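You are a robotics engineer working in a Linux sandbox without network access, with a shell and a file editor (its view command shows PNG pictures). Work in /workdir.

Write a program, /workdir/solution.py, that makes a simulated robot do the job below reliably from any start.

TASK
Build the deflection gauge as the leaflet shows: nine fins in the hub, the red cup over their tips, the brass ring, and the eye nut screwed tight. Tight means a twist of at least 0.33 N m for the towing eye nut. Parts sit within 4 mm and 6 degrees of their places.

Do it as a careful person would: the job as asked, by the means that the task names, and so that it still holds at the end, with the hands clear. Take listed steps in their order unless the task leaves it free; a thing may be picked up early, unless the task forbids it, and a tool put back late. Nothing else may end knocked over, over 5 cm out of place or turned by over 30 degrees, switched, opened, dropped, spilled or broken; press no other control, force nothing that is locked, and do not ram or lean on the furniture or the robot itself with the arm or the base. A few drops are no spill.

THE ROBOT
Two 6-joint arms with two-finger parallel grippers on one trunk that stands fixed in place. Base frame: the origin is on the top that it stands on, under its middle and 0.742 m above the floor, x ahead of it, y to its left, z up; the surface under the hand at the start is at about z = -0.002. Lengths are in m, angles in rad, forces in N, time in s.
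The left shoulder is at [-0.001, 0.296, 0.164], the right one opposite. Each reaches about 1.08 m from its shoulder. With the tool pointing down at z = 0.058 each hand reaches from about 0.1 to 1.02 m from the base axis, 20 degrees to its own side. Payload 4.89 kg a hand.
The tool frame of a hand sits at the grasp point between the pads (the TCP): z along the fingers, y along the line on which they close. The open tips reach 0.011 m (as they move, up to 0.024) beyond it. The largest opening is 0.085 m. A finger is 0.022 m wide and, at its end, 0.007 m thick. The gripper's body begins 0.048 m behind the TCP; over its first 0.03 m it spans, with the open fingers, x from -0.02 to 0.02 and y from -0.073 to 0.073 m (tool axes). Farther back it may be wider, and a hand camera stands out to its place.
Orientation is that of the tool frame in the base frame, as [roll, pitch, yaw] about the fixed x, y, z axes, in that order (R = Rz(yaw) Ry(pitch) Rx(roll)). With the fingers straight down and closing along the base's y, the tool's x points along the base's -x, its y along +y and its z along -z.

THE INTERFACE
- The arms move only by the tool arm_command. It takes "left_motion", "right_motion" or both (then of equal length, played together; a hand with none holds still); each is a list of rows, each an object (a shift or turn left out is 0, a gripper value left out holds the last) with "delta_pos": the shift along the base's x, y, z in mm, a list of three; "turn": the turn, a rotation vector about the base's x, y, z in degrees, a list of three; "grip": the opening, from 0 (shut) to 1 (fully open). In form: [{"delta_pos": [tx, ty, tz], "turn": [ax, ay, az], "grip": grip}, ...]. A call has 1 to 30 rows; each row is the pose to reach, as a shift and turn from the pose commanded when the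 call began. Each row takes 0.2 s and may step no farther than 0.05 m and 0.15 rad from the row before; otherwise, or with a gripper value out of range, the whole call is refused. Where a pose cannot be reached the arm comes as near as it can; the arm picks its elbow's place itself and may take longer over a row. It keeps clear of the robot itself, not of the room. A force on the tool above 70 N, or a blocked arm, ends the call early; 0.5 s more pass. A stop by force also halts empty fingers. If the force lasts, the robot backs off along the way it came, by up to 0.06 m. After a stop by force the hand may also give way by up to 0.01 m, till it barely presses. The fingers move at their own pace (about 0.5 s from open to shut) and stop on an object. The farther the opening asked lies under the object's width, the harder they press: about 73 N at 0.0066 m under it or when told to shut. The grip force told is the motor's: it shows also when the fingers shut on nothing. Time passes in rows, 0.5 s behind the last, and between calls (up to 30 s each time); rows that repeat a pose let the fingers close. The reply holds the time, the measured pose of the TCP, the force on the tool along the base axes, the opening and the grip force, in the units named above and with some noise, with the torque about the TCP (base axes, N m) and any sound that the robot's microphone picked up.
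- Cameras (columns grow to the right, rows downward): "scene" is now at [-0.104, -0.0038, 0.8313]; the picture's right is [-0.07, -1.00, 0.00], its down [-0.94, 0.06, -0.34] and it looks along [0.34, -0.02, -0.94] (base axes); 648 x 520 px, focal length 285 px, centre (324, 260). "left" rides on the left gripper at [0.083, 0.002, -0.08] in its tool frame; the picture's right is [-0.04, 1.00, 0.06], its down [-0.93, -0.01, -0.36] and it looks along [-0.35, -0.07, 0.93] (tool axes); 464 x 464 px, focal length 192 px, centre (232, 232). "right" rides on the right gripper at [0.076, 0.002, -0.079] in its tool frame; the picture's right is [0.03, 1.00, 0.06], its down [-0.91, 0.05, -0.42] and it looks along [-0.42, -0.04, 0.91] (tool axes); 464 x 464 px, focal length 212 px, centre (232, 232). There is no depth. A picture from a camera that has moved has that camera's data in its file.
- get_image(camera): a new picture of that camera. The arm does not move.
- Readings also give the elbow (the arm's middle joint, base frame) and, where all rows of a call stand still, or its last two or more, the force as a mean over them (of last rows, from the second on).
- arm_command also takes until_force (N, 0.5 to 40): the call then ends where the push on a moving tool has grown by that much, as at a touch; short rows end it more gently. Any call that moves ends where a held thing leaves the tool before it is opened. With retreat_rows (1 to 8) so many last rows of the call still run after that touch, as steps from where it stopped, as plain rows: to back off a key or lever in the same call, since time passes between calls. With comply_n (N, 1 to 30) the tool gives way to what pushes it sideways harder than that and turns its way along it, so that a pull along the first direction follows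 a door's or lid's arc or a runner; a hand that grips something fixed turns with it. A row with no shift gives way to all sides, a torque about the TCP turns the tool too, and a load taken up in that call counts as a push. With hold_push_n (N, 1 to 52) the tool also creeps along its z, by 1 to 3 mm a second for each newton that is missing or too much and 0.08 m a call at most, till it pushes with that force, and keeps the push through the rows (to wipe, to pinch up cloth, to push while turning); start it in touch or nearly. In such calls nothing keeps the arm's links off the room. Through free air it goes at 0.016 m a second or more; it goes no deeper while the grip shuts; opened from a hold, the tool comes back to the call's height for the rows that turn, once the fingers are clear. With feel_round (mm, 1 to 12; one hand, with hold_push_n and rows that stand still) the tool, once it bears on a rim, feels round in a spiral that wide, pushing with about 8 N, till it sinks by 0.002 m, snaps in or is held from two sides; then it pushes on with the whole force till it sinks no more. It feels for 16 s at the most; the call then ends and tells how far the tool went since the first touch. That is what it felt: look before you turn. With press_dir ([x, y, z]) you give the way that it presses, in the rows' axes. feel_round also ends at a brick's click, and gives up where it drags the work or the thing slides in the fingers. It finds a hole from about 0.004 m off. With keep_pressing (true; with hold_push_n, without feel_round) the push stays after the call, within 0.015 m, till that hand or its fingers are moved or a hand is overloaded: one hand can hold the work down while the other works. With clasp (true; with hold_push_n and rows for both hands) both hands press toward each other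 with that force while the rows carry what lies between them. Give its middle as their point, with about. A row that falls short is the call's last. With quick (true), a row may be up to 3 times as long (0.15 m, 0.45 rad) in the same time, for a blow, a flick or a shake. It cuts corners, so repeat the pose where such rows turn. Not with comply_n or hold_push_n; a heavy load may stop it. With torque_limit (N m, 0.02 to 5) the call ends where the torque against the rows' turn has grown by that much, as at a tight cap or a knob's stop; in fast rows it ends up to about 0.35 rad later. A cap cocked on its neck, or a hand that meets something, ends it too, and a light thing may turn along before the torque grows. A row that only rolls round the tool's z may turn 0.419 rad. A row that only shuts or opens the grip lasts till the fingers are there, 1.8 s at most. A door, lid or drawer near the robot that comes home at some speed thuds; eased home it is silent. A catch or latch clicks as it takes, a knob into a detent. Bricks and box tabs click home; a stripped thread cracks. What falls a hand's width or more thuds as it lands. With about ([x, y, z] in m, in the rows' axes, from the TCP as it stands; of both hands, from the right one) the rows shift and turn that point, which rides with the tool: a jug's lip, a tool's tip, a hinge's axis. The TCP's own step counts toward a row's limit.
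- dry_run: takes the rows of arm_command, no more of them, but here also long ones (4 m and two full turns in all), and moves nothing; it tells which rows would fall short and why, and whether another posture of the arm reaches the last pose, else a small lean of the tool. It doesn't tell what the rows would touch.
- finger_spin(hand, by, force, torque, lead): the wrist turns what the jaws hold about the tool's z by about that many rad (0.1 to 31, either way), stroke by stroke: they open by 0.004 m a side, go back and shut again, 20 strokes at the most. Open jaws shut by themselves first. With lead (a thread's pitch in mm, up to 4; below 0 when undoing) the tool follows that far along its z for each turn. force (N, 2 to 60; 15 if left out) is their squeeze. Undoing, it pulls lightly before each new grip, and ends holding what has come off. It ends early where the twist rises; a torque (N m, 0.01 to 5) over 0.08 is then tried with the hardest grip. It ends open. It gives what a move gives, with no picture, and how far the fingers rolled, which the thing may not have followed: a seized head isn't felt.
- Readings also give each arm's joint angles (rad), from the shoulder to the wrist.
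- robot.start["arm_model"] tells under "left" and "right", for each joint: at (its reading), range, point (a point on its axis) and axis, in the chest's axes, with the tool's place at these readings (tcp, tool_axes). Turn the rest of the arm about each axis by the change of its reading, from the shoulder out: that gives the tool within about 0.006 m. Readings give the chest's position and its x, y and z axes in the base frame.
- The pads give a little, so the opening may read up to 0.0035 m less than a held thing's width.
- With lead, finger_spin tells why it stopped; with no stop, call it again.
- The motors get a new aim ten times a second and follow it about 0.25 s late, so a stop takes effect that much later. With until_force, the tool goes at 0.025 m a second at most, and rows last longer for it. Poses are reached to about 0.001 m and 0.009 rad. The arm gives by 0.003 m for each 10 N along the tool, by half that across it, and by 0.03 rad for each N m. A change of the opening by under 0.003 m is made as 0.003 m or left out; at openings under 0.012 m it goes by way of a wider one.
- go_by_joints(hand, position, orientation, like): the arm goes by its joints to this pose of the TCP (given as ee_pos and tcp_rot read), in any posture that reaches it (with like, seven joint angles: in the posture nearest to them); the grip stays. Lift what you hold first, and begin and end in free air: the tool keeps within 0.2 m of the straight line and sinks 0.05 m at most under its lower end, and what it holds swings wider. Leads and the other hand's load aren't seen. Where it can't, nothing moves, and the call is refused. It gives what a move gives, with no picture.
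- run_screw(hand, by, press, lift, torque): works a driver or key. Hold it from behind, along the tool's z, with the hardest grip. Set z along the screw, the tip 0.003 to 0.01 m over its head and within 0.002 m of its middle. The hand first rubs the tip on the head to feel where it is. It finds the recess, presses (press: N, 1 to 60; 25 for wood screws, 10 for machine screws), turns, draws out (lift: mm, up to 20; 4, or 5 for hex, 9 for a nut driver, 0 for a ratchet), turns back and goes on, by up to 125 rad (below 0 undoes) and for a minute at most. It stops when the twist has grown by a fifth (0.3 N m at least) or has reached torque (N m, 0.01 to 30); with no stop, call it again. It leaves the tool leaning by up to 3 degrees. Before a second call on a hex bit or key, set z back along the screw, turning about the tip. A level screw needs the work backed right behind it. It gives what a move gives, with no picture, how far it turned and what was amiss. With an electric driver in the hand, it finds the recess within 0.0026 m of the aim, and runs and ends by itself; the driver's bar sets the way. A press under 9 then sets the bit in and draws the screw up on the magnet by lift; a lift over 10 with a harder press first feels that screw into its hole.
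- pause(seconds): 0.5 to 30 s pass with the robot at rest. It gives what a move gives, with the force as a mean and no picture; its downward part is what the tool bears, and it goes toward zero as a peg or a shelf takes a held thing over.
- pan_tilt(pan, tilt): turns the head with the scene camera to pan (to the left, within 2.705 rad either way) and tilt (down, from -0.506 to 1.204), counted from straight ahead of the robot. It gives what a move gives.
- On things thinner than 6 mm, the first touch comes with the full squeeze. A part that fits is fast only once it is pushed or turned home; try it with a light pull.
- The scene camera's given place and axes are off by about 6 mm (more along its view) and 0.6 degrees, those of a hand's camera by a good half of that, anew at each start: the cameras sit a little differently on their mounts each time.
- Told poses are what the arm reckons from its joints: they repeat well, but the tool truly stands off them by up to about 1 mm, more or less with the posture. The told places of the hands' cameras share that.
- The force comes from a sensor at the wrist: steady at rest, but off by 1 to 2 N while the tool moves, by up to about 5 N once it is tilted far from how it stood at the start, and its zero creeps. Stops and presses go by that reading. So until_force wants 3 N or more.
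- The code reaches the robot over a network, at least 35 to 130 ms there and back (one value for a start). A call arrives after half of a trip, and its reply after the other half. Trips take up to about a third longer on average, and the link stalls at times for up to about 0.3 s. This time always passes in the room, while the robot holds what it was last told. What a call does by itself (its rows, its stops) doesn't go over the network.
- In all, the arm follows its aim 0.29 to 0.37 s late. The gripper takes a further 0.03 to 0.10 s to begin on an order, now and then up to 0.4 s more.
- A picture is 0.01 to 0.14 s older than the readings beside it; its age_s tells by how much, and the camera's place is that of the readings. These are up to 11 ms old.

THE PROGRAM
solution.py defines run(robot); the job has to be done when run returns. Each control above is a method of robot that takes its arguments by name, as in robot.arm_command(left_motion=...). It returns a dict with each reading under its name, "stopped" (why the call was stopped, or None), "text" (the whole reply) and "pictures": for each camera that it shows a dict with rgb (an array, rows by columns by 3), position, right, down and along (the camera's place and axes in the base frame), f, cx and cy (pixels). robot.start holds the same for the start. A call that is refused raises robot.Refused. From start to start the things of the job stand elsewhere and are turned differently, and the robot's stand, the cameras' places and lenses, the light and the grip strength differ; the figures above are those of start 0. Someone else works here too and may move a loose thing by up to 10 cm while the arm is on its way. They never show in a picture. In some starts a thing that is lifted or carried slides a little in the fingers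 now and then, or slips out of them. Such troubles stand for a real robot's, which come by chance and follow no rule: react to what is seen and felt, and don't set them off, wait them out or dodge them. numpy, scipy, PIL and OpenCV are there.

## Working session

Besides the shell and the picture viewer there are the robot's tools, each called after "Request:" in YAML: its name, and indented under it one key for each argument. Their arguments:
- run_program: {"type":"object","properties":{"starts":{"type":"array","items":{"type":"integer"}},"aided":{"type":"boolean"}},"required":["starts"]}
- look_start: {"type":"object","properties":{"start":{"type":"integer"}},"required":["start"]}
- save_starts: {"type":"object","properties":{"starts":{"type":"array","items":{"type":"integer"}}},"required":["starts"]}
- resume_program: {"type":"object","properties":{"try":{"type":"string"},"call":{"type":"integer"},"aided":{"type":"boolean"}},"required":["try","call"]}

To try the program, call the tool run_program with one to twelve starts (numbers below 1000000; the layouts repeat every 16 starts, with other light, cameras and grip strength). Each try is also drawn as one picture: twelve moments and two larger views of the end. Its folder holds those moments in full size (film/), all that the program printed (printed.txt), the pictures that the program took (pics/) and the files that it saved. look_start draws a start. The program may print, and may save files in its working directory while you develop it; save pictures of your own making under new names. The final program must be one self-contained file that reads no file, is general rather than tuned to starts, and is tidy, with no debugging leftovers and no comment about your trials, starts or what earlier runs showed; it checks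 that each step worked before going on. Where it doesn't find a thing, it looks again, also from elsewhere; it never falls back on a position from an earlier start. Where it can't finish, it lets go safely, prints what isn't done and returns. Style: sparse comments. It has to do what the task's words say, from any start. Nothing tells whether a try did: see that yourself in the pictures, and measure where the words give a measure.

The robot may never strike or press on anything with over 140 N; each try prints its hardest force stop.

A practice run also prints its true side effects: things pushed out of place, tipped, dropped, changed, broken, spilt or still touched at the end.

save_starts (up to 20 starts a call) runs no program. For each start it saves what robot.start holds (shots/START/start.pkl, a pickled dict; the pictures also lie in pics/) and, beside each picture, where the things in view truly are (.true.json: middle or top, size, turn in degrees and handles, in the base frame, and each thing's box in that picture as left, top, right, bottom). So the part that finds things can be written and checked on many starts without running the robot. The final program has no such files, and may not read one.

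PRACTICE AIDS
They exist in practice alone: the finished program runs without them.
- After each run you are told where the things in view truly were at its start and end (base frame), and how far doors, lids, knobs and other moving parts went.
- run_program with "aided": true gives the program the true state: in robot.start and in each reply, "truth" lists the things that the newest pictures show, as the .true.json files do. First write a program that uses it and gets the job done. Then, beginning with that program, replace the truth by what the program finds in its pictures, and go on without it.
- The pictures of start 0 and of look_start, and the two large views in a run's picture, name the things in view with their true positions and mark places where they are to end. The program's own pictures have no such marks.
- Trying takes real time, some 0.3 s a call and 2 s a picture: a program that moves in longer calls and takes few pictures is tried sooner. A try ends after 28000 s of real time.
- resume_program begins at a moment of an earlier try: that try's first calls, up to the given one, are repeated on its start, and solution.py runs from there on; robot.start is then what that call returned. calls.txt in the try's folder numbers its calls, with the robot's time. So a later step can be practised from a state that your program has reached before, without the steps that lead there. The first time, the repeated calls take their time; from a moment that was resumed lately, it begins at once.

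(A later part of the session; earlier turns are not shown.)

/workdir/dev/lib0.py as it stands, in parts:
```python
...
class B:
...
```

View /workdir/dev/a.png

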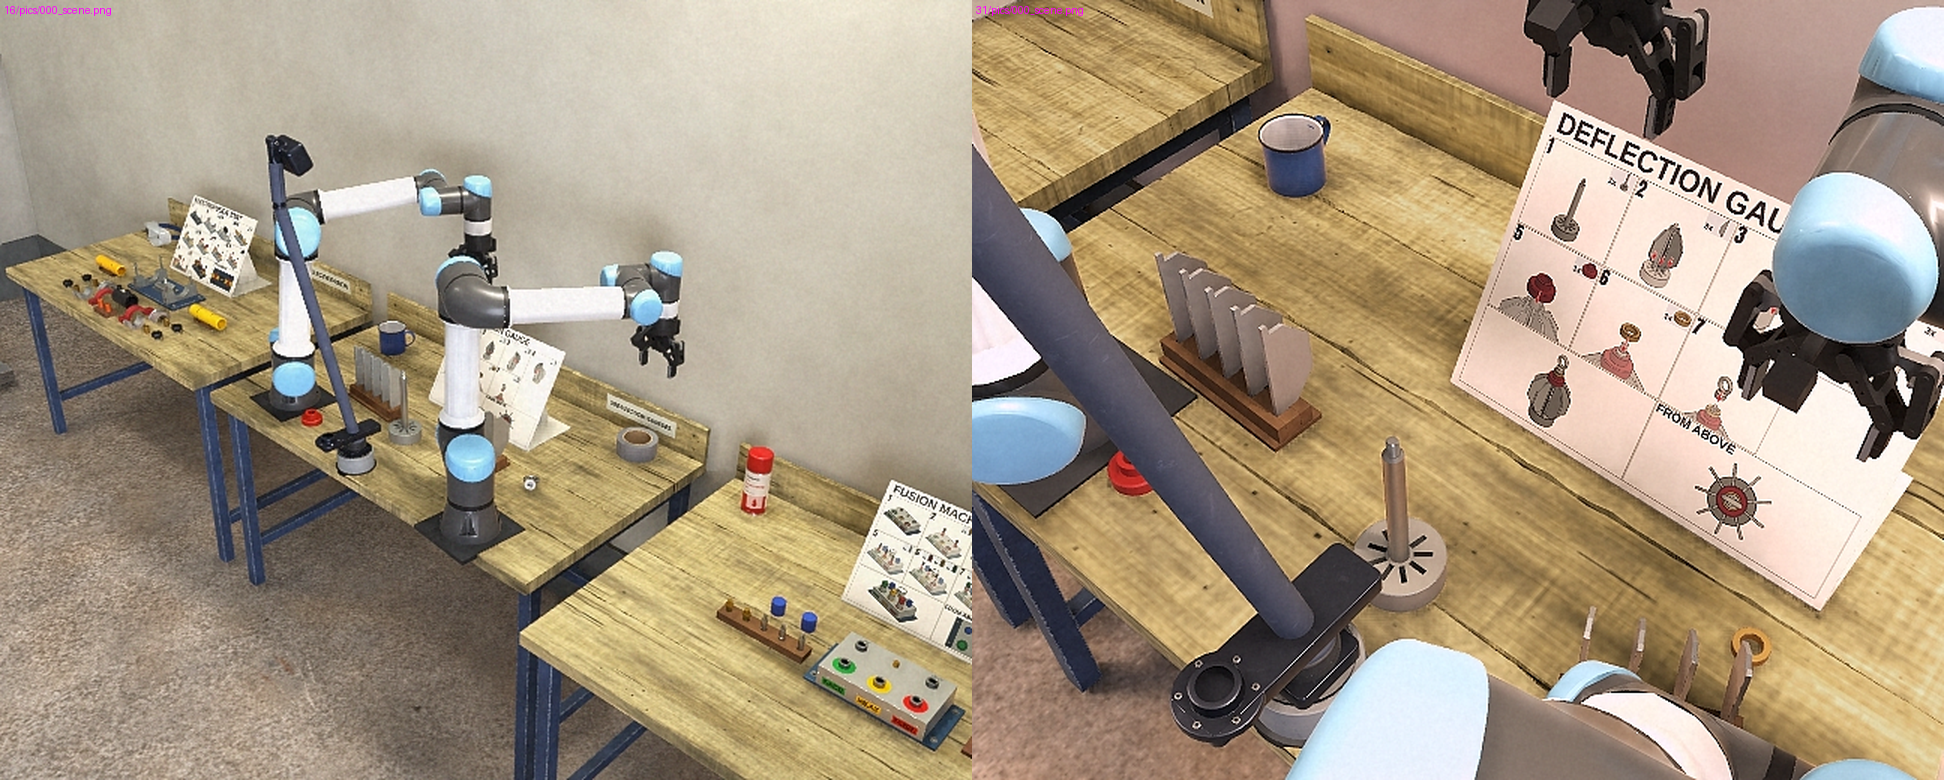

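```bash
cd /workdir; mkdir -p src; cat > dev/tri.py <<'E'
import pickle,numpy as np
np.set_printoptions(precision=3,suppress=True,linewidth=200)
def ray(s,u,v):
    p=pickle.load(open(f'shots/{s}/start.pkl','rb'))['pictures']['scene']
    d=p['along']+p['right']*(u-p['cx'])/p['f']+p['down']*(v-p['cy'])/p['f']
    return p['position'],d
def y0(s,u,v):
    o,d=ray(s,u,v); return o-d*o[1]/d[1]
def z0(s,u,v,z=0):
    o,d=ray(s,u,v); return o+d*(z-o[2])/d[2]
if __name__=='__main__':
    for n,u,v in (('bot',352,428),('mid',315,315),('bend',277,195),('top',272,140),('head',295,155),('front',377,425),('back',318,441),('base',355,465)):
        print(n,y0(16,u/1.5,v/1.5))
    for n,u,v in (('bot',1290,618),('mid',1000,240),('front',1362,558),('back',1185,722),('backc',1215,688)):
        print(n,y0(31,(u-972)/1.5,v/1.5))
    for u,v in((414,528),(468,566),(527,531)): print(z0(16,u/1.5,v/1.5))
E
python3 dev/tri.py
cat > src/a_kin.py <<'E'
"""Builds the deflection gauge: nine fins, the red cup, the brass ring and the eye nut."""
import itertools

import cv2
import numpy as np
from scipy import ndimage, optimize
from scipy.spatial.transform import Rotation

HANDS = ("left", "right")
OTHER = {"left": "right", "right": "left"}
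X, Y, Z = np.eye(3)


# ---------------------------------------------------------------- poses

def unit(v):
    v = np.asarray(v, float)
    return v / np.maximum(np.linalg.norm(v, axis=-1, keepdims=True), 1e-12)


def turn(vector):
    return Rotation.from_rotvec(vector).as_matrix()


def turn_vector(matrix):
    return Rotation.from_matrix(matrix).as_rotvec()


def wrap(angle, period=2 * np.pi):
    return (angle + period / 2) % period - period / 2


def pose(place=(0, 0, 0), axes=np.eye(3)):
    T = np.eye(4)
    T[:3, :3], T[:3, 3] = axes, place
    return T


def flat_pose(x, y, z, yaw):
    return pose((x, y, z), turn(Z * yaw))


def axes_from(x, z):
    z = unit(z)
    x = unit(x - z * (x @ z))
    return np.column_stack([x, np.cross(z, x), z])


def inverse(T):
    return pose(-T[:3, :3].T @ T[:3, 3], T[:3, :3].T)


def apply(T, points):
    return np.asarray(points, float) @ T[:3, :3].T + T[:3, 3]


def shifted(T, shift):
    return pose(T[:3, 3] + shift, T[:3, :3])


def turned_about(T, point, vector):
    R = turn(vector)
    return pose(point + R @ (T[:3, 3] - point), R @ T[:3, :3])


def yaw_of(T):
    return np.arctan2(T[1, 0], T[0, 0])


def gap(A, B):
    """Distance and angle between two poses."""
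    return np.linalg.norm(A[:3, 3] - B[:3, 3]), np.linalg.norm(turn_vector(A[:3, :3] @ B[:3, :3].T))


def line(A, B, step=0.01, angle=0.1):
    """Poses along the straight way from A (left out) to B."""
    shift, vector = B[:3, 3] - A[:3, 3], turn_vector(B[:3, :3] @ A[:3, :3].T)
    n = int(max(1, np.ceil(np.linalg.norm(shift) / step), np.ceil(np.linalg.norm(vector) / angle)))
    return [pose(A[:3, 3] + shift * k / n, turn(vector * k / n) @ A[:3, :3]) for k in range(1, n + 1)]


def tool_down(place, camera_yaw, pitch=0.0, roll=0.0):
    """Tool pointing down, its camera toward camera_yaw; pitch leans the wrist toward the camera."""
    R = turn(Z * camera_yaw) @ turn(Y * pitch) @ turn(X * roll) @ np.diag([1.0, -1.0, -1.0])
    return pose(place, R)


# ---------------------------------------------------------------- the arms

SHOULDER = np.array([0.06, -0.42, 0.164])  # the left arm mirrors the right one
UPPER_ARM, FOREARM, SIDE_STEP, WRIST, HAND = 0.425, 0.392, 0.134, 0.1, 0.242
JOINT_LOW = np.array([-2.93, -1.62, 0.2, -1.11, 0.3, -3.01])
JOINT_HIGH = np.array([2.93, 1.91, 2.82, 4.72, 2.84, 3.01])
MIRROR = {"right": np.ones(3), "left": np.array([1.0, -1.0, 1.0])}
FULL_OPEN = 0.085


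def chain(hand, q):
    """Points along the arm, the shoulder's axis and the tool's pose for joint rows q."""
    q = np.atleast_2d(q)
    q1, q2, q3, q4, q5, q6 = q.T[:, :, None]
    ahead, side = np.cos(q1) * X + np.sin(q1) * Y, np.cos(q1) * Y - np.sin(q1) * X
    elbow = SHOULDER + UPPER_ARM * (np.sin(q2) * ahead + np.cos(q2) * Z)
    wrist = elbow + FOREARM * (np.sin(q2 + q3) * ahead + np.cos(q2 + q3) * Z)
    link = np.cos(q2 + q3 - q4) * ahead - np.sin(q2 + q3 - q4) * Z
    centre = wrist + SIDE_STEP * side + WRIST * link
    z = np.cos(q5) * side + np.sin(q5) * np.cross(side, link)
    x = -np.cos(q6) * link - np.sin(q6) * np.cross(z, link)
    m = MIRROR[hand]
    T = np.tile(np.eye(4), (len(q), 1, 1))
    T[:, :3, 0], T[:, :3, 1], T[:, :3, 2] = x * m, np.cross(z * m, x * m), z * m
    T[:, :3, 3] = (centre + HAND * z) * m
    return np.stack([np.broadcast_to(SHOULDER, elbow.shape), elbow, wrist, centre, side, link], 1) * m, T


def tool_at(hand, q):
    return chain(hand, q)[1][0]


def joints_for(hand, T):
    """Joint angles for a tool pose with the arm ahead and the elbow up, or None."""
    m = MIRROR[hand]
    x, z = T[:3, 0] * m, T[:3, 2] * m
    centre = T[:3, 3] * m - HAND * z - SHOULDER
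    radius = np.hypot(*centre[:2])
    if radius < SIDE_STEP + 0.02:
        return None
    q1 = wrap(np.arctan2(centre[1], centre[0]) - np.arcsin(SIDE_STEP / radius))
    ahead, side = np.array([np.cos(q1), np.sin(q1), 0]), np.array([-np.sin(q1), np.cos(q1), 0])
    link = unit(np.cross(z, side))
    wrist = centre - WRIST * link
    out, up = wrist @ ahead, wrist[2]
    bend = (out ** 2 + up ** 2 - UPPER_ARM ** 2 - FOREARM ** 2) / (2 * UPPER_ARM * FOREARM)
    if abs(bend) > 1:
        return None
    q3 = np.arccos(bend)
    q2 = np.arctan2(out, up) - np.arctan2(FOREARM * np.sin(q3), UPPER_ARM + FOREARM * bend)
    q4 = wrap(q2 + q3 - np.arctan2(-link[2], link @ ahead) - 1.8) + 1.8
    q = np.array([q1, q2, q3, q4, np.arccos(np.clip(z @ side, -1, 1)), np.arctan2(-x @ np.cross(z, link), -x @ link)])
    return q if np.all((q > JOINT_LOW) & (q < JOINT_HIGH)) else None
E
python3 - <<'E'
import pickle,os,sys
exec(open('src/a_kin.py').read())
np.set_printoptions(precision=4,suppress=True,linewidth=200)
for p in pickle.load(open('runs/004_start0/pics.pkl','rb'))[:4]:
    d=p['last']
    for h in HANDS:
        q=np.delete(d[h+'_joint angles'],2);T=pose(d[h+'_ee_pos'],Rotation.from_euler('xyz',d[h+'_tcp_rot']).as_matrix())
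        print(h,np.array(gap(tool_at(h,q),T)),joints_for(h,T)-q)
E
```

```text
bot [-0.036  0.     0.132]
mid [-0.118  0.     0.481]
bend [-0.188  0.     0.798]
top [-0.187  0.     0.923]
head [-0.134  0.     0.88 ]
front [0.042 0.    0.112]
back [-0.14   0.     0.132]
base [-0.035  0.     0.016]
bot [-0.008  0.     0.134]
mid [-0.107  0.     0.561]
front [0.071 0.    0.124]
back [-0.112  0.     0.13 ]
backc [-0.083  0.     0.136]
[-0.067 -0.312  0.   ]
[-0.056 -0.514  0.   ]
[ 0.141 -0.498  0.   ]
left [0.0006 0.0016] [-0.0002 -0.0003 -0.0002  0.0012  0.0002 -0.0011]
right [0.0007 0.0029] [ 0.0014 -0.0003 -0.0005  0.0005  0.0003 -0.0012]
left [0.0006 0.0018] [-0.0013  0.001  -0.0005 -0.0005 -0.0016 -0.0011]
right [0.0005 0.0037] [ 0.0017 -0.0001 -0.0007  0.0005  0.0023 -0.0009]
left [0.0011 0.0012] [-0.0007  0.001   0.0009  0.0014 -0.0008 -0.0013]
right [0.0007 0.0029] [ 0.0012 -0.0002 -0.0006  0.0005  0.0003 -0.0014]
left [0.0006 0.0014] [-0.0013  0.0007 -0.0011 -0.0003 -0.0012 -0.0007]
right [0.0007 0.0029] [ 0.0014 -0.0003 -0.0005  0.0005  0.0003 -0.0012]
```

```bash
cd /workdir; cat > src/b_room.py <<'E'


# ---------------------------------------------------------------- clearance and paths

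def block(T, half, rim=0.0):
    return inverse(T), np.array(half, float), rim, False


def drum(x, y, low, high, radius):
    return inverse(pose((x, y, (low + high) / 2))), np.array([radius, 1.0, (high - low) / 2]), 0.0, True


def rod(a, b, radius):
    a, b = np.array(a, float), np.array(b, float)
    across = Y if abs(unit(b - a)[1]) < 0.9 else X
    return block(pose((a + b) / 2, axes_from(across, b - a)), (0, 0, np.linalg.norm(b - a) / 2), radius)


def solid_distances(points, solids):
    """Signed distance from each point to each solid."""
    frames, half, rim, is_round = (np.array(column, np.float32) for column in zip(*solids))
    flat = points.reshape(-1, 3).astype(np.float32)
    x, y, z = (np.abs(flat @ frames[:, k, :3].T + frames[:, k, 3]) for k in range(3))
    rounds = is_round > 0
    x[:, rounds], y[:, rounds] = np.hypot(x[:, rounds], y[:, rounds]), 0
    x, y, z = x - half[:, 0], y - half[:, 1], z - half[:, 2]
    outside = np.sqrt(np.maximum(x, 0) ** 2 + np.maximum(y, 0) ** 2 + np.maximum(z, 0) ** 2)
    inside = np.minimum(np.maximum(np.maximum(x, y), z), 0)
    return (outside + inside - rim).reshape(*points.shape[:-1], -1)


TRUNK = [
    rod((-0.012, 0, 0.13), (-0.175, 0, 0.8), 0.028),
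    rod((-0.18, 0, 0.88), (-0.12, 0, 0.87), 0.09),
    block(pose((-0.025, 0, 0.115)), (0.1, 0.03, 0.02)),
    drum(-0.085, 0, 0.1, 0.14, 0.042),
    drum(-0.012, 0, 0, 0.1, 0.062),
]
FEET = {hand: [drum(0.06, y, 0, 0.225, 0.062), drum(0.06, y, 0, 0.05, 0.077)]
        for hand, y in (("left", 0.42), ("right", -0.42))}
PLATES = [block(pose((0.06, y, -0.005)), (0.1, 0.1, 0.007)) for y in (0.42, -0.42)]


def arm_ball_table():
    """Each ball of an arm as weights on the rows that chain gives, with its radius."""
    balls = [((1, 0, 0, 0, s, 0), r) for s, r in ((0.07, 0.062), (0.11, 0.062), (0.15, 0.066))]
    balls += [((1 - t, t, 0, 0, 0.138, 0), 0.06 if abs(t - 0.5) > 0.25 else 0.052) for t in np.arange(1, 8) / 8]
    balls += [((0, 1, 0, 0, s, 0), 0.066) for s in (0.15, 0.085, 0.02)]
    balls += [((0, 1 - t, t, 0, 0.007, 0), 0.046) for t in np.arange(1, 8) / 8]
    balls += [((0, 0, 1, 0, s, 0), 0.046) for s in (-0.015, 0.03, 0.08)]
    balls += [((0, 0, 1, 0, SIDE_STEP, s), 0.046) for s in (-0.02, 0.02, 0.06)]
    return np.array([weights for weights, _ in balls]), np.array([radius for _, radius in balls])


ARM_WEIGHTS, ARM_RADII = arm_ball_table()
UPPER_BALLS, FOREARM_BALLS = 13, 20


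def finger_reach(opening):
    """How far the finger tips stand beyond the TCP."""
    return np.sqrt(0.0575 ** 2 - (opening / 2 - 0.0055) ** 2) - 0.033


def hand_balls(opening):
    """Balls (x, y, z, radius) in the tool's frame that fill wrist, gripper, camera and fingers."""
    inner, tip = opening / 2, finger_reach(opening)
    knuckle = 0.0552 + 0.16 * inner, -0.0633 - 0.55 * inner
    balls = [(0, 0, z, 0.045) for z in (-0.26, -0.22, -0.18, -0.145, -0.115)]
    balls += [(0.05, 0, -0.105, 0.016), (0.085, 0, -0.095, 0.026)]
    for side in (-1, 1):
        half = [(x, inner + 0.0037, tip - z, 0.005) for x in (-0.007, 0, 0.007) for z in (0.004, 0.012, 0.02)]
        half += [(x, inner + y, tip - z, r) for x in (-0.006, 0.006)
                 for y, z, r in ((0.006, 0.03, 0.008), (0.012, 0.042, 0.011), (0.025, 0.052, 0.011))]
        half += [(x, 0.0132 + t * (inner - 0.0057), -0.0773 + t * (tip + 0.033), 0.01)
                 for x in (-0.011, 0.011) for t in (0.3, 0.65, 1)]
        half += [(0, (inner + 0.025 + knuckle[0]) / 2, (tip - 0.052 + knuckle[1]) / 2, 0.016)]
        half += [(0, *knuckle, 0.017), (0, 0.02, -0.092, 0.03)]
        balls += [(x, side * y, z, r) for x, y, z, r in half]
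    return np.array(balls)


def arm_balls(hand, q, tool_balls):
    rows, T = chain(hand, q)
    at_tool = tool_balls[:, :3] @ T[:, :3, :3].transpose(0, 2, 1) + T[:, None, :3, 3]
    return np.concatenate([ARM_WEIGHTS @ rows, at_tool], 1), np.concatenate([ARM_RADII, tool_balls[:, 3]])


def arm_solids(hand, q, opening):
    """A resting arm as solids."""
    rows, T = chain(hand, q)
    (shoulder, elbow, wrist, centre, side, link), T = rows[0], T[0]
    tip = finger_reach(opening)
    return [
        rod(shoulder, shoulder + 0.15 * side, 0.066),
        rod(shoulder + 0.138 * side, elbow + 0.138 * side, 0.058),
        rod(elbow + 0.02 * side, elbow + 0.15 * side, 0.066),
        rod(elbow + 0.007 * side, wrist + 0.007 * side, 0.046),
        rod(wrist - 0.015 * side, wrist + SIDE_STEP * side, 0.046),
        rod(centre - 0.12 * link, centre, 0.046),
        rod(*apply(T, [(0, 0, -0.26), (0, 0, -0.11)]), 0.045),
        rod(*apply(T, [(0.05, 0, -0.1), (0.085, 0, -0.095)]), 0.026),
        block(T @ pose((0, 0, -0.062)), (0.02, 0.075, 0.035)),
        block(T @ pose((0, 0, tip - 0.025)), (0.013, opening / 2 + 0.015, 0.025)),
    ]


class Space:
    """Where one arm may be, given the solids of the room and of the rest of the robot."""

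    def __init__(self, hand, tool_balls, room, robot):
        self.hand, self.tool_balls = hand, tool_balls
        self.room, self.robot = room, robot + TRUNK + FEET[OTHER[hand]]

    def gaps(self, q):
        """For joint rows q, all gaps to the room and all gaps to the robot itself."""
        centres, radii = arm_balls(self.hand, q, self.tool_balls)
        n = len(centres)
        outer = solid_distances(centres, self.room + self.robot + FEET[self.hand]) - radii[:, None]
        outer[:, :UPPER_BALLS, -2:] = 1.0
        far, near = slice(FOREARM_BALLS, None), slice(FOREARM_BALLS)
        own = np.linalg.norm(centres[:, far, None] - centres[:, None, near], axis=-1) - radii[far, None] - radii[near]
        own[:, :len(ARM_RADII) + 3 - FOREARM_BALLS, UPPER_BALLS:] = 1.0
        k = len(self.room)
        return outer[:, :, :k].reshape(n, -1), np.hstack([outer[:, :, k:].reshape(n, -1), own.min(2)])

    def leeway(self, q):
        """The least gap along joint rows q, the robot's own margin taken off."""
        room, robot = self.gaps(q)
        return min(room.min(), robot.min() - 0.01)

    def straight(self, poses):
        """Joint rows for poses that follow one another, or None where the arm cannot follow."""
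        rows = [joints_for(self.hand, T) for T in poses]
        if any(q is None for q in rows) or (len(rows) > 1 and np.abs(np.diff(rows, axis=0)).max() > 0.6):
            return None
        return np.array(rows)

    def path(self, start, goal, rng, margin=0.03, effort=250):
        """Corners in joint space of a free way from start to goal, or None."""
        need = [np.minimum(g.min(0) - 0.002, margin) for g in self.gaps(np.array([start, goal]))]

        def free(a, b):
            n = int(np.ceil(joint_travel(a, b) / 0.02)) + 1
            rows = np.linspace(b, a, n, endpoint=False)
            for part in (rows[::5], np.delete(rows, slice(None, None, 5), 0)):
                if len(part) and not all(np.all(g >= least) for g, least in zip(self.gaps(part), need)):
                    return False
            return True

        if free(start, goal):
            return [start, goal]
        ends = [tool_at(self.hand, q) for q in (start, goal)]
        trees = [[(start, None)], [(goal, None)]]
        for tree, T in zip(trees, ends):
            for rise in (0.05, 0.1, 0.17, 0.25, 0.33):
                q = joints_for(self.hand, shifted(T, Z * rise))
                if q is None or not free(tree[-1][0], q):
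                    break
                tree.append((q, tree[-1]))
        pairs = sorted(itertools.product(*map(enumerate, trees)), key=lambda p: p[0][0] + p[1][0])
        link = next(((a, b) for (_, a), (_, b) in pairs[1:] if free(a[0], b[0])), None)
        for k in range(effort):
            if link:
                break
            mine, theirs = trees[k % 2], trees[1 - k % 2]
            aim = start + (goal - start) * rng.uniform(-0.2, 1.2, 6) + rng.normal(0, 0.5, 6)
            aim = np.clip(aim, JOINT_LOW, JOINT_HIGH)
            near = min(mine, key=lambda node: joint_travel(node[0], aim))
            q = near[0] + (aim - near[0]) * min(1.0, 0.35 / joint_travel(near[0], aim))
            same = joints_for(self.hand, tool_at(self.hand, q))
            if same is None or np.abs(same - q).max() > 0.01 or not free(near[0], q):
                continue
            mine.append((q, near))
            other = min(theirs, key=lambda node: joint_travel(node[0], q))
            if free(q, other[0]):
                link = (other, mine[-1]) if k % 2 else (mine[-1], other)
        if not link:
            return None
        corners = list(ancestors(link[0]))[::-1] + list(ancestors(link[1]))
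        short, k = [start], 0
        while k < len(corners) - 1:
            k = next((j for j in range(len(corners) - 1, k + 1, -1) if free(corners[k], corners[j])), k + 1)
            short.append(corners[k])
        return short


def joint_travel(a, b):
    """About how far the arm's parts move between two postures."""
    return np.linalg.norm((a - b) * (0.75, 0.75, 0.55, 0.35, 0.3, 0.12)) + 1e-9


def ancestors(node):
    while node:
        yield node[0]
        node = node[1]
E
cat > dev/over.py <<'E'
import pickle,sys
for f in('a_kin','b_room'): exec(open(f'src/{f}.py').read())
out=[]
for s,box in((31,(0,0,648,520)),(4,(0,0,648,520))):
    d=pickle.load(open(f'shots/{s}/start.pkl','rb'));p=d['pictures']['scene'];K=1.5
    im=cv2.resize(p['rgb'],None,fx=K,fy=K,interpolation=cv2.INTER_CUBIC)
    m=np.zeros(im.shape[:2],np.uint8)
    g=np.stack(np.meshgrid(np.arange(-.3,.2,.004),np.arange(-.6,.6,.004),np.arange(0,.7,.004)),-1).reshape(-1,3)
    g=g[(np.abs(g[:,1])<.1)|(np.abs(g[:,1])>.3)&(g[:,2]<.25)]
    g=g[solid_distances(g,TRUNK+FEET['left']+FEET['right']).min(1)<-0.002]
    sets=[(g,np.full(len(g),.003))]
    for h in HANDS:
        c,r=arm_balls(h,np.delete(d[h+'_joint angles'],2),hand_balls(.085)); sets.append((c[0],r))
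    for c,r in sets:
        m[:]=0
        for P,R in zip(c,r):
            v=P-p['position'];z=v@p['along']
            if z<.1: continue
            cv2.circle(m,(int(K*(p['cx']+p['f']*v@p['right']/z)),int(K*(p['cy']+p['f']*v@p['down']/z))),int(K*p['f']*R/z+.5),1,-1)
        cv2.drawContours(im,cv2.findContours(m,cv2.RETR_LIST,cv2.CHAIN_APPROX_NONE)[0],-1,(0,255,0),1)
    out.append(im)
cv2.imwrite('dev/a.png',np.hstack(out)[...,::-1])
E
python3 dev/over.py
```

```text
(no output)
```

View /workdir/dev/a.png

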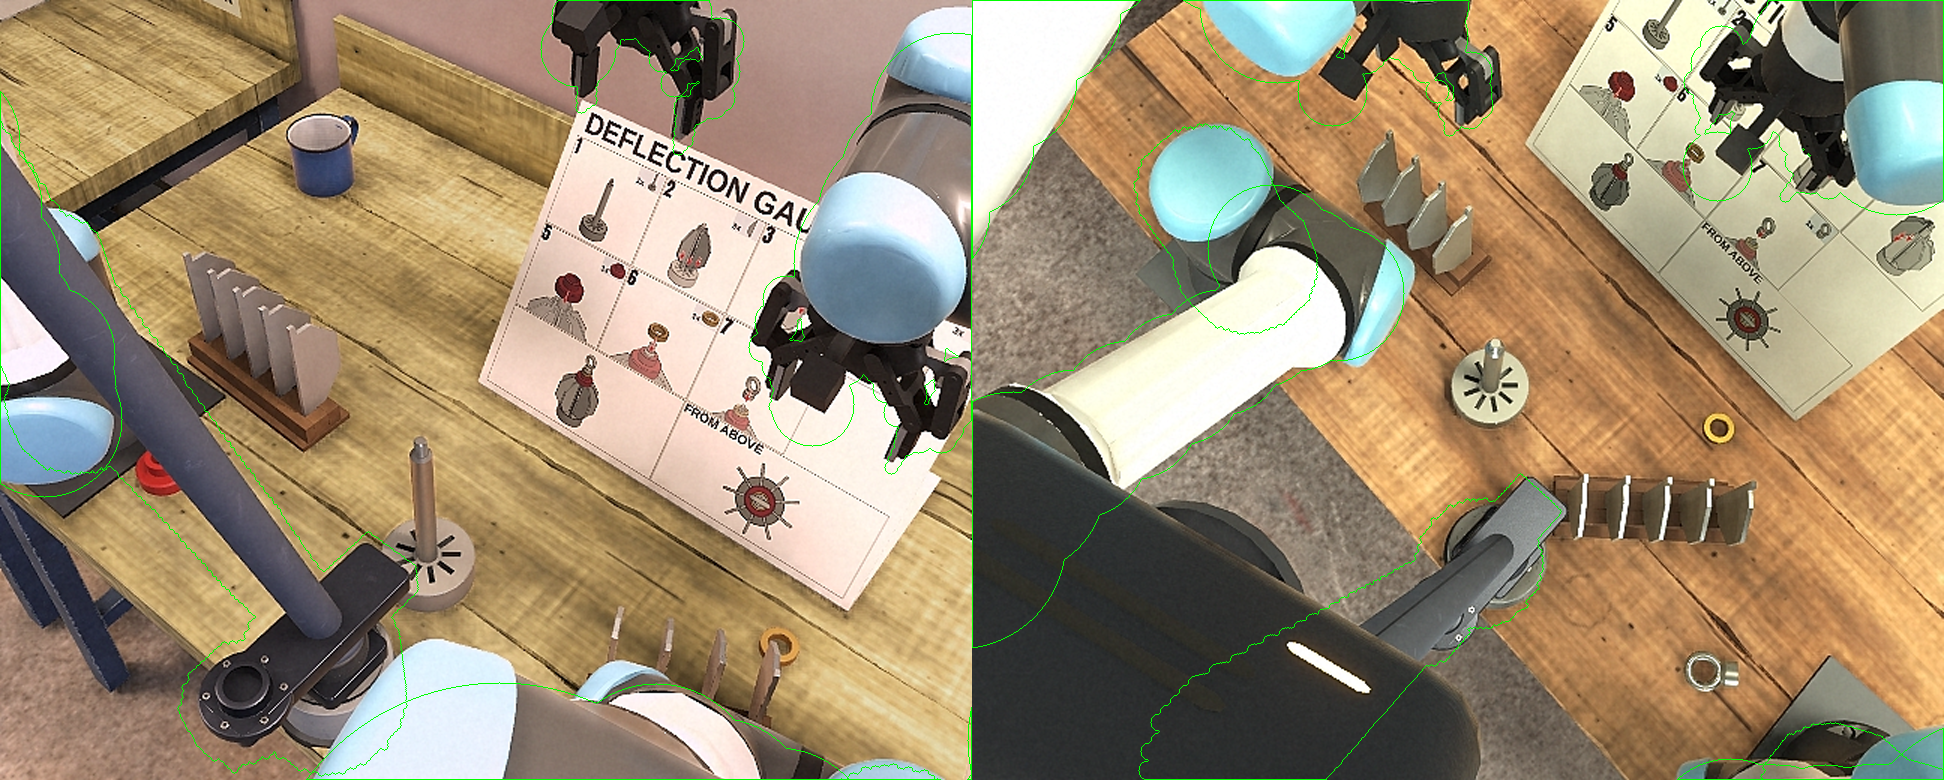

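```bash
cd /workdir; python3 - <<'E'
s=open('src/b_room.py').read()
s=s.replace('''    rod((-0.012, 0, 0.13), (-0.175, 0, 0.8), 0.028),
    rod((-0.18, 0, 0.88), (-0.12, 0, 0.87), 0.09),
    block(pose((-0.025, 0, 0.115)), (0.1, 0.03, 0.02)),
    drum(-0.085, 0, 0.1, 0.14, 0.042),
    drum(-0.012, 0, 0, 0.1, 0.062),''','''    rod((-0.008, 0, 0.13), (-0.17, 0, 0.8), 0.022),
    rod((-0.18, 0, 0.88), (-0.12, 0, 0.87), 0.09),
    block(pose((-0.018, 0, 0.118)), (0.094, 0.024, 0.016)),
    drum(-0.082, 0, 0.1, 0.14, 0.034),
    drum(0, 0, 0, 0.1, 0.056),''')
s=s.replace('''    balls = [((1, 0, 0, 0, s, 0), r) for s, r in ((0.07, 0.062), (0.11, 0.062), (0.15, 0.066))]
    balls += [((1 - t, t, 0, 0, 0.138, 0), 0.06 if abs(t - 0.5) > 0.25 else 0.052) for t in np.arange(1, 8) / 8]
    balls += [((0, 1, 0, 0, s, 0), 0.066) for s in (0.15, 0.085, 0.02)]
    balls += [((0, 1 - t, t, 0, 0.007, 0), 0.046) for t in np.arange(1, 8) / 8]
    balls += [((0, 0, 1, 0, s, 0), 0.046) for s in (-0.015, 0.03, 0.08)]
    balls += [((0, 0, 1, 0, SIDE_STEP, s), 0.046) for s in (-0.02, 0.02, 0.06)]''','''    balls = [((1, 0, 0, 0, s, 0, 0), 0.061) for s in (0.07, 0.11, 0.145)]
    balls += [((1, 0, 0, 0, 0.178, 0, s), 0.03) for s in (-0.032, 0.032)]
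    balls += [((1 - t, t, 0, 0, 0.138, 0, 0), 0.06 if abs(t - 0.5) > 0.25 else 0.052) for t in np.arange(1, 8) / 8]
    balls += [((0, 1, 0, 0, s, 0, 0), 0.066) for s in (0.15, 0.085, 0.02)]
    balls += [((0, 1 - t, t, 0, 0.007, 0, 0), 0.046) for t in np.arange(1, 8) / 8]
    balls += [((0, 0, 1, 0, s, 0, 0), 0.046) for s in (-0.015, 0.03, 0.08)]
    balls += [((0, 0, 1, 0, SIDE_STEP, s, 0), 0.046) for s in (-0.02, 0.02, 0.06)]''')
s=s.replace('13, 20','15, 22').replace('[(0.05, 0, -0.105, 0.016), (0.085, 0, -0.095, 0.026)]','[(0.048, 0, -0.105, 0.014), (0.076, 0, -0.093, 0.025)]')
s=s.replace('centre, side, link), T = rows','centre, side, link, _), T = rows').replace('(0.085, 0, -0.095)]), 0.026','(0.076, 0, -0.093)]), 0.025')
open('src/b_room.py','w').write(s)
s=open('src/a_kin.py').read()
s=s.replace('''    return np.stack([np.broadcast_to(SHOULDER, elbow.shape), elbow, wrist, centre, side, link], 1) * m, T''','''    shoulder = np.broadcast_to(SHOULDER, elbow.shape)
    return np.stack([shoulder, elbow, wrist, centre, side, link, ahead], 1) * m, T''').replace('''"""Points along the arm, the shoulder's axis and the tool's pose for joint rows q."""''','''"""Four points and three directions along the arm, and the tool's pose, for joint rows q."""''')
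open('src/a_kin.py','w').write(s)
E
cat > dev/lib1.py <<'E'

import pickle,time
np.set_printoptions(precision=4,suppress=True,linewidth=200)
D=np.radians
class Dev:
    def __init__(s,robot):
        s.r=robot; s.now=robot.start; s.aim={h:s.tool(h) for h in HANDS}; s.pics=[]; s.rng=np.random.default_rng(0)
        s.load={h:np.zeros((0,4)) for h in HANDS}; s.things={}; s.truth=robot.start.get('truth',[]); s.z=-0.002; s.log=[]
        s.from_truth()
    def tr(s,name): return [t for t in s.truth if name in t['name']]
    def from_truth(s):
        s.things={'table':[block(pose((0,0,s.z-.05)),(2,2,.05))]+PLATES,'wall':[block(pose((.85,0,.5)),(.1,2,1))]}
        n=0
        for i,t in enumerate(s.truth):
            T=flat_pose(*t['centre'],D(t['yaw'])); h=np.array(t['size'])/2
            if t['name']=='gauge fin':
                k=h[2]/.08
                s.things['fin',n]=[block(T,(h[0],h[1],.035*k)),block(T@pose((-.01*k,0,0)),(.02*k,h[1],.055*k)),block(T@pose((-.025*k,0,0)),(.005*k,h[1],.08*k))]
                if t['foot_top_z'][0]<s.z+.0095: s.things['rack',n]=[block(T@pose((-.015,0,-.071)),(.037,.025,.017))]
                n+=1
            elif 'hub' in t['name']:
                s.z=t['foot_top_z'][0]
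                s.things['hub']=[drum(*t['centre'][:2],s.z,s.z+.035,h[0]),drum(*t['centre'][:2],s.z,t['foot_top_z'][1],.012)]
            elif 'nut' in t['name']: s.things['nut']=[drum(*t['centre'][:2],0,.03,.035)]
            elif t['name']=='leaflet':
                s.things['leaflet']=[block(T@pose((0,k*h[1]/2,0),turn(X*k*np.arctan2(h[1],2*h[2]))),(h[0],.004,np.hypot(h[1],2*h[2])/2)) for k in(-1,1)]
            else: s.things[t['name'].split()[-1]]=[block(T,h)]
    def tool(s,h): return pose(s.now[h+'_ee_pos'],Rotation.from_euler('xyz',s.now[h+'_tcp_rot']).as_matrix())
    def q(s,h): return np.delete(s.now[h+'_joint angles'],2)
    def F(s,h): return np.array(s.now[h+'_contact_force'])
    def M(s,h): return np.array(s.now[h+'_moment'])
    def space(s,h,skip=(),opening=None):
        o=OTHER[h]
        return Space(h,np.vstack([hand_balls(s.now[h+'_width'] if opening is None else opening),s.load[h]]),[x for k,v in s.things.items() if k not in skip for x in v],arm_solids(o,s.q(o),s.now[o+'_width']))
    def rows(s,h,poses,grip=None):
        A=s.aim[h]
        rows=[{'delta_pos':((T[:3,3]-A[:3,3])*1000).tolist(),'turn':np.degrees(turn_vector(T[:3,:3]@A[:3,:3].T)).tolist()} for T in poses]
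        if grip is not None:
            for r in rows: r['grip']=float(np.clip(grip/.085,0,1))
        return rows
    def took(s,r):
        s.now=r; s.truth=r.get('truth',s.truth)
    def play(s,h,poses,grip=None,**kw):
        for i in range(0,len(poses),30):
            s.took(s.r.arm_command(**{h+'_motion':s.rows(h,poses[i:i+30],grip)},**kw))
            s.aim[h]=poses[i:i+30][-1]
            if s.now['stopped']:
                print('  STOP',s.now['stopped']); s.aim[h]=s.tool(h); return False
            if gap(s.aim[h],s.tool(h))[0]>.004 or 'hold_push_n' in kw or 'comply_n' in kw:
                print('  resync',gap(s.aim[h],s.tool(h)),s.extra()); s.aim[h]=s.tool(h)
        return True
    def extra(s): return [l for l in s.now['text'].split('\n') if not l.startswith(('left_','right_','time_s','chest','head','left joints','right joints'))]
    def st(s,h,tag=''):
        T=s.tool(h);A=s.aim[h]
        print(tag,h,'t',s.now['time_s'],'p',T[:3,3],'err mm',np.round((T[:3,3]-A[:3,3])*1000,1),'mrad',np.round(turn_vector(T[:3,:3]@A[:3,:3].T)*1000),'F',s.F(h),'M',s.M(h),'w',s.now[h+'_width'],s.now[h+'_grasp_force'],s.extra() or '')
    def lin(s,h,T,step=.01,hold=1,angle=.1,**kw): return s.play(h,line(s.aim[h],T,step,angle)+[T]*hold,**kw)
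    def grip(s,h,w,n=2): return s.play(h,[s.aim[h]]*n,grip=w)
    def poses(s,h,corners):
        out=[]
        for a,b in zip(corners,corners[1:]):
            n=2
            while True:
                t=np.linspace(0,1,n+1); t=.4*t+.6*t*t*(3-2*t)
                T=chain(h,a+(b-a)*t[:,None])[1]
                g=np.array([gap(A,B) for A,B in zip(T,T[1:])]).max(0)
                k=max(g[0]/.046,g[1]/.14)
                if k<=1: break
                n=max(n+1,int(n*k))
            out+=list(T[1:])+[T[-1]]
        return out
    def go(s,h,T,skip=(),grip=None,least=.005):
        q=joints_for(h,T); sp=s.space(h,skip)
        if q is None or sp.leeway(q)<least: return False
        c=sp.path(s.q(h),q,s.rng)
        if c is None: print('  no path'); return False
        P=s.poses(h,c); k=-(-len(P)//30)
        r=s.r.dry_run(**{h+'_motion':s.rows(h,P[::-1][::k][::-1])})
        if 'every row' not in r['text']: print('  dry',r['text'],'lee',sp.leeway(np.vstack([np.linspace(a,b,30) for a,b in zip(c,c[1:])]))); return False
        return s.play(h,P,grip)
    def pic(s,c,tag=''):
        r=s.r.get_image(camera=c); s.truth=r.get('truth',s.truth)
        p=dict(r['pictures'][c]); p['cam']=c; p['tag']=tag; p['truth']=s.truth
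        p['last']={k:v for k,v in s.now.items() if k not in('pictures','truth')}
        s.pics.append(p); return p
    def look(s,h,target,az,el,dist,tag='',skip=(),least=.012):
        d=np.array([np.cos(D(az))*np.cos(D(el)),np.sin(D(az))*np.cos(D(el)),np.sin(D(el))])
        cam=np.array(target)+d*dist; sp=s.space(h,skip); c=[]
        for roll in np.arange(0,2*np.pi,np.pi/12):
            R=turn(d*roll)@axes_from(np.array([.3,.2,.9]),-d)
            T=pose(cam-R@[.08,0,-.083],R); q=joints_for(h,T)
            if q is not None and sp.leeway(q)>least: c.append((joint_travel(q,s.q(h)),roll,T))
        for _,_,T in sorted(c)[:3]:
            if s.go(h,T,skip):
                s.took(s.r.pause(seconds=.5)); s.pic(h,tag); return True
        print('cannot look',h,tag,az,el,dist,len(c)); return False
    def save(s): pickle.dump(s.pics,open('pics.pkl','wb')); pickle.dump(s.log,open('log.pkl','wb'))
def run(robot):
    b=Dev(robot)
    try: main(b)
    finally: b.save()
E
cat > dev/mk.sh <<'E'
#!/bin/bash
cat src/a_kin.py src/b_room.py dev/lib1.py "$@" > solution.py
E
chmod +x dev/mk.sh
cat > dev/e1.py <<'E'
def main(b):
    hub=np.array([.189,.033,0])
    for h,sg in(('left',1),('right',-1)):
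        for x,y,z,yaw,pitch,roll in((.25,.1,.36,180,0,0),(.2,-.1,.33,90,10,0),(.2,0,.33,0,10,0),(.1,.1,.32,60,25,0),(.25,0,.31,120,0,20),(.25,.1,.33,-120,-15,0),(.2,-.05,.30,180,0,-20)):
            T=tool_down((x,y*sg,z),D(yaw*sg),D(pitch),D(roll))
            if b.go(h,T):
                b.st(h); b.took(b.r.pause(seconds=.5)); b.st(h,' ');b.pic(h,'survey')
            else: print('skip',h,x,y,yaw)
        if h=='left':
            for az,el,d in((0,60,.1),(90,65,.09),(-60,50,.1),(-100,30,.13),(150,60,.1)): b.look(h,hub+[0,0,.03],az,el,d,'hub')
            for az,el,d in((0,10,.13),(70,20,.09),(120,45,.07)): b.look(h,hub+[0,0,.19],az,el,d,'shaft')
            b.look(h,hub+[0,0,.11],0,30,.18,'shaft')
            for az,el,d in((90,15,.13),(90,40,.13),(60,30,.13),(110,50,.11)): b.look(h,(.247,.32,.1),az,el,d,'fin')
            b.look(h,(.23,.32,.15),90,20,.07,'fin')
            b.look(h,(.23,.32,.03),70,40,.1,'fin')
            for az,el,d in((-90,70,.15),(-70,50,.14),(-100,40,.14),(-90,60,.11)): b.look(h,(.03,.274,.015),az,el,d,'cup')
            b.go(h,tool_down((.45,.4,.36),np.pi))
        else:
            for az,el,d in((0,85,.12),(0,50,.09),(-60,45,.09),(40,40,.09),(-90,30,.09),(-30,25,.09)): b.look(h,(.306,-.37,.01),az,el,d,'nut')
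            ring=b.tr('ring'); print(ring)
            for az,el,d in((0,85,.13),(150,50,.09),(100,45,.09),(120,30,.09)): b.look(h,ring[0]['centre'],az,el,d,'ring')
E
dev/mk.sh dev/e1.py
```

```text
(no output)
```

Request:
run_program:
  starts: [0]
  aided: true

```text
start 0: the program ran to its end; ended at 160 s after 127 calls; force stops 0; side effects: none; picture: runs/005_start0/film.png
truly, at the start (base frame, m): gauge hub and shaft middle [0.189, 0.033, 0.104], turned -23.0 degrees; gauge fin middle [0.247, 0.32, 0.086], turned 0.0 degrees; gauge fin middle [0.247, 0.277, 0.086], turned 0.0 degrees; gauge fin middle [0.247, 0.233, 0.086], turned 0.0 degrees; gauge fin middle [0.247, 0.19, 0.086], turned 3.0 degrees; gauge fin middle [0.247, 0.146, 0.086], turned 0.0 degrees; gauge fin middle [0.289, -0.121, 0.086], turned 5.0 degrees; gauge fin middle [0.293, -0.164, 0.086], turned 5.0 degrees; gauge fin middle [0.297, -0.208, 0.086], turned 5.0 degrees; gauge fin middle [0.301, -0.251, 0.086], turned 5.0 degrees; red fin cup middle [0.03, 0.274, 0.014], turned 112.0 degrees; towing eye nut middle [0.306, -0.37, 0.008], turned 132.0 degrees; leaflet middle [0.476, -0.035, 0.127], turned -85.0 degrees; duct tape middle [0.637, -0.437, 0.021], turned 59.0 degrees; lid middle [0.669, -0.814, 0.146], turned -69.0 degrees; penetrating oil can middle [0.669, -0.814, 0.076], turned -69.0 degrees
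truly, at the end (base frame, m): gauge hub and shaft middle [0.189, 0.033, 0.104], turned -23.0 degrees; gauge fin middle [0.247, 0.32, 0.086], turned 0.0 degrees; gauge fin middle [0.247, 0.277, 0.086], turned 0.0 degrees; gauge fin middle [0.247, 0.233, 0.086], turned 0.0 degrees; gauge fin middle [0.247, 0.19, 0.086], turned 3.0 degrees; gauge fin middle [0.247, 0.146, 0.086], turned 0.0 degrees; gauge fin middle [0.289, -0.121, 0.086], turned 5.0 degrees; gauge fin middle [0.293, -0.164, 0.086], turned 5.0 degrees; gauge fin middle [0.297, -0.208, 0.086], turned 5.0 degrees; gauge fin middle [0.301, -0.251, 0.086], turned 5.0 degrees; red fin cup middle [0.03, 0.274, 0.014], turned 112.0 degrees; brass thrust ring middle [0.173, -0.309, 0.003], turned 39.0 degrees; towing eye nut middle [0.306, -0.37, 0.008], turned 132.0 degrees; wooden fin holder middle [0.279, -0.187, 0.015], turned -85.0 degrees; enamel mug middle [0.487, 0.489, 0.041], turned -58.0 degrees; leaflet middle [0.476, -0.035, 0.127], turned -85.0 degrees
-2. -3.] F [ 0.   1.  -0.2] M [-0.15  0.    0.03] w 0.0851 0.0 
  right t 98.8 p [ 0.2001 -0.0001  0.33  ] err mm [ 0.1 -0.1 -0. ] mrad [ 2. -2. -3.] F [-0.1  0.9 -0.1] M [-0.13 -0.01  0.03] w 0.0851 0.1 
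 right t 101.8 p [ 0.0999 -0.0997  0.32  ] err mm [-0.1  0.3 -0. ] mrad [ 1.  2. -1.] F [ 1.2  1.5 -0.5] M [-0.16  0.16  0.11] w 0.0851 0.0 
  right t 102.9 p [ 0.0999 -0.0996  0.32  ] err mm [-0.1  0.4 -0. ] mrad [ 1.  2. -1.] F [ 1.2  1.6 -0.4] M [-0.16  0.16  0.12] w 0.0851 0.2 
 right t 106.3 p [ 0.2498 -0.0003  0.3095] err mm [-0.2 -0.3 -0.5] mrad [ 6. -0. -4.] F [-0.6 -1.5  0.1] M [ 0.18 -0.11  0.05] w 0.0851 0.0 
  right t 107.4 p [ 0.2497 -0.0004  0.3095] err mm [-0.3 -0.4 -0.5] mrad [ 5. -1. -2.] F [-0.8 -1.4  0. ] M [ 0.16 -0.14  0.06] w 0.0851 0.0 
 right t 112.6 p [ 0.2502 -0.0997  0.3303] err mm [0.2 0.3 0.3] mrad [-2.  0. -5.] F [ 0.7  1.4 -0.8] M [-0.16  0.12  0.03] w 0.0851 0.1 
  right t 113.6 p [ 0.2502 -0.0997  0.3302] err mm [0.2 0.3 0.2] mrad [-2.  0. -3.] F [ 0.4  1.2 -0.8] M [-0.14  0.09  0.02] w 0.0851 0.1 
 right t 116.8 p [0.2    0.0499 0.2997] err mm [ 0.  -0.1 -0.3] mrad [-3.  0. -2.] F [ 0.9  0.4 -0.5] M [-0.01  0.11  0.03] w 0.0851 0.0 
  right t 117.9 p [0.2    0.0498 0.2998] err mm [ 0.  -0.2 -0.2] mrad [-3.  0. -2.] F [ 0.9  0.3 -0.5] M [0.   0.11 0.04] w 0.0851 0.0 
  dry right hand would fall short: row 25, 26, 27, 28 (row 25: joint 6 at its end (1 is at the shoulder); short by 0.002 m and 2.094 rad; another posture of the arm reaches the last pose) lee 0.018472491651773452
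  dry right hand would fall short: row 19, 20, 21, 22, 23, 24 (row 19: joint 6 at its end (1 is at the shoulder); short by 0.003 m and 2.129 rad; another posture of the arm reaches the last pose) lee 0.018747048377990724
  dry right hand would fall short: row 22, 23, 24, 25, 26 (row 22: joint 6 at its end (1 is at the shoulder); short by 0.006 m and 2.182 rad; another posture of the arm reaches the last pose) lee 0.018449231957729413
cannot look right nut -90 30 0.09 3
[{'name': 'brass thrust ring', 'centre': [0.173, -0.309, 0.003], 'size': [0.037, 0.037, 0.01], 'yaw': 39.0, 'tilt': 0, 'foot_top_z': [-0.002, 0.008]}]
  dry right hand would fall short: row 12, 13, 14, 15, 16, 17, 18, 19, 20, 21 (row 12: the arm would meet the robot's body; short by 0.005 m and 3.142 rad; another posture of the arm reaches the last pose) lee 0.017072444801177138
cannot look right ring 0 85 0.13 1
cannot look right ring 150 50 0.09 0
cannot look right ring 100 45 0.09 0
```

```bash
cd /workdir; grep -v "^  \(left\|right\) t" runs/005_start0/printed.txt | head -22 | cut -c1-250; cat > dev/sheet.py <<'E'
import sys,pickle,numpy as np,cv2
# sheet.py run tags|indices cols scale [crop]
P=pickle.load(open(sys.argv[1]+'/pics.pkl','rb')); tags=sys.argv[2].split(','); cols=int(sys.argv[3]); K=float(sys.argv[4])
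box=[int(x) for x in sys.argv[5].split(',')] if len(sys.argv)>5 else [0,0,464,464]
ims=[]
for i,p in enumerate(P):
    if p['tag'] in tags or str(i) in tags or tags==['all']:
        im=cv2.resize(p['rgb'][box[1]:box[3],box[0]:box[2]],None,fx=K,fy=K,interpolation=cv2.INTER_CUBIC if K>1 else cv2.INTER_AREA)
        cv2.putText(im,f"{i} {p['cam'][0]} {p['tag']}",(3,14),0,.5,(255,0,255),1); ims.append(im)
while len(ims)%cols: ims.append(ims[0]*0)
cv2.imwrite('dev/a.png',np.vstack([np.hstack(ims[i:i+cols]) for i in range(0,len(ims),cols)])[...,::-1])
E
python3 dev/sheet.py runs/005_start0 hub,shaft,fin,cup,nut,ring 6 1.0 82,0,382,300
```

```text
 left t 2.9 p [0.2502 0.1001 0.3598] err mm [ 0.2  0.1 -0.2] mrad [0. 0. 1.] F [-0.4 -1.4 -0.6] M [ 0.2  -0.05  0.01] w 0.0851 0.1 
 left t 8.0 p [ 0.2002 -0.1002  0.3305] err mm [ 0.2 -0.2  0.5] mrad [-0.  2. -2.] F [ 0.  -0.3 -0.1] M [0.04 0.01 0.01] w 0.0851 0.0 
 left t 13.1 p [ 0.1996 -0.0003  0.3304] err mm [-0.4 -0.3  0.4] mrad [-4. -4.  3.] F [-0.1 -0.1 -0.4] M [ 0.   -0.02  0.01] w 0.0851 0.1 
 left t 17.2 p [0.0998 0.0998 0.32  ] err mm [-0.2 -0.2 -0. ] mrad [ 0.  4. -2.] F [ 0.5 -0.3  0.1] M [ 0.06  0.03 -0.01] w 0.0851 0.0 
 left t 21.5 p [0.2503 0.0001 0.3101] err mm [0.3 0.1 0.1] mrad [ 2.  5. -1.] F [-0.1  0.4 -0.8] M [-0.09 -0.02  0.04] w 0.0851 0.1 
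 left t 27.6 p [0.2499 0.0997 0.3298] err mm [-0.1 -0.3 -0.2] mrad [-1. -1.  1.] F [-0.2 -0.5  0.1] M [ 0.04 -0.04  0.01] w 0.0851 0.1 
 left t 31.8 p [ 0.2    -0.05    0.2997] err mm [-0.  -0.  -0.3] mrad [-1.  2. -2.] F [-0.7  0.2  0. ] M [-0.03 -0.1  -0.05] w 0.0851 0.0 
cannot look left hub 90 65 0.09 0
  no path
cannot look left hub -100 30 0.13 0
cannot look left hub 150 60 0.1 0
  dry left hand would fall short: row 15, 16, 17, 18, 19, 20, 21, 22 (row 15: joint 6 at its end (1 is at the shoulder); short by 0.003 m and 2.827 rad; another posture of the arm reaches the last pose) lee 0.01675822678208351
  dry left hand would fall short: row 15, 16, 17, 18, 19, 20, 21, 22, 23 (row 15: joint 6 at its end (1 is at the shoulder); short by 0.004 m and 2.793 rad; another posture of the arm reaches the last pose) lee 0.016794649809598924
  dry left hand would fall short: row 15, 16, 17, 18, 19, 20, 21, 22, 23, 24, 25 (row 15: joint 6 at its end (1 is at the shoulder); short by 0.005 m and 2.985 rad; another posture of the arm reaches the last pose) lee 0.016794649809598924
cannot look left shaft 70 20 0.09 14
  dry left hand would fall short: row 15, 16, 17, 18, 19, 20, 21, 22, 23 (row 15: joint 6 at its end (1 is at the shoulder); short by 0.009 m and 2.845 rad; another posture of the arm reaches the last pose) lee 0.016794649809598924
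  dry left hand would fall short: row 15, 16, 17, 18, 19, 20, 21, 22 (row 15: joint 6 at its end (1 is at the shoulder); short by 0.009 m and 2.845 rad; another posture of the arm reaches the last pose) lee 0.016794649809598924
  dry left hand would fall short: row 15, 16, 17, 18, 19, 20, 21, 22, 23, 24 (row 15: joint 6 at its end (1 is at the shoulder); short by 0.009 m and 2.897 rad; another posture of the arm reaches the last pose) lee 0.016794649809598924
cannot look left shaft 120 45 0.07 14
cannot look left fin 90 15 0.13 0
cannot look left fin 90 40 0.13 0
cannot look left fin 60 30 0.13 0
```

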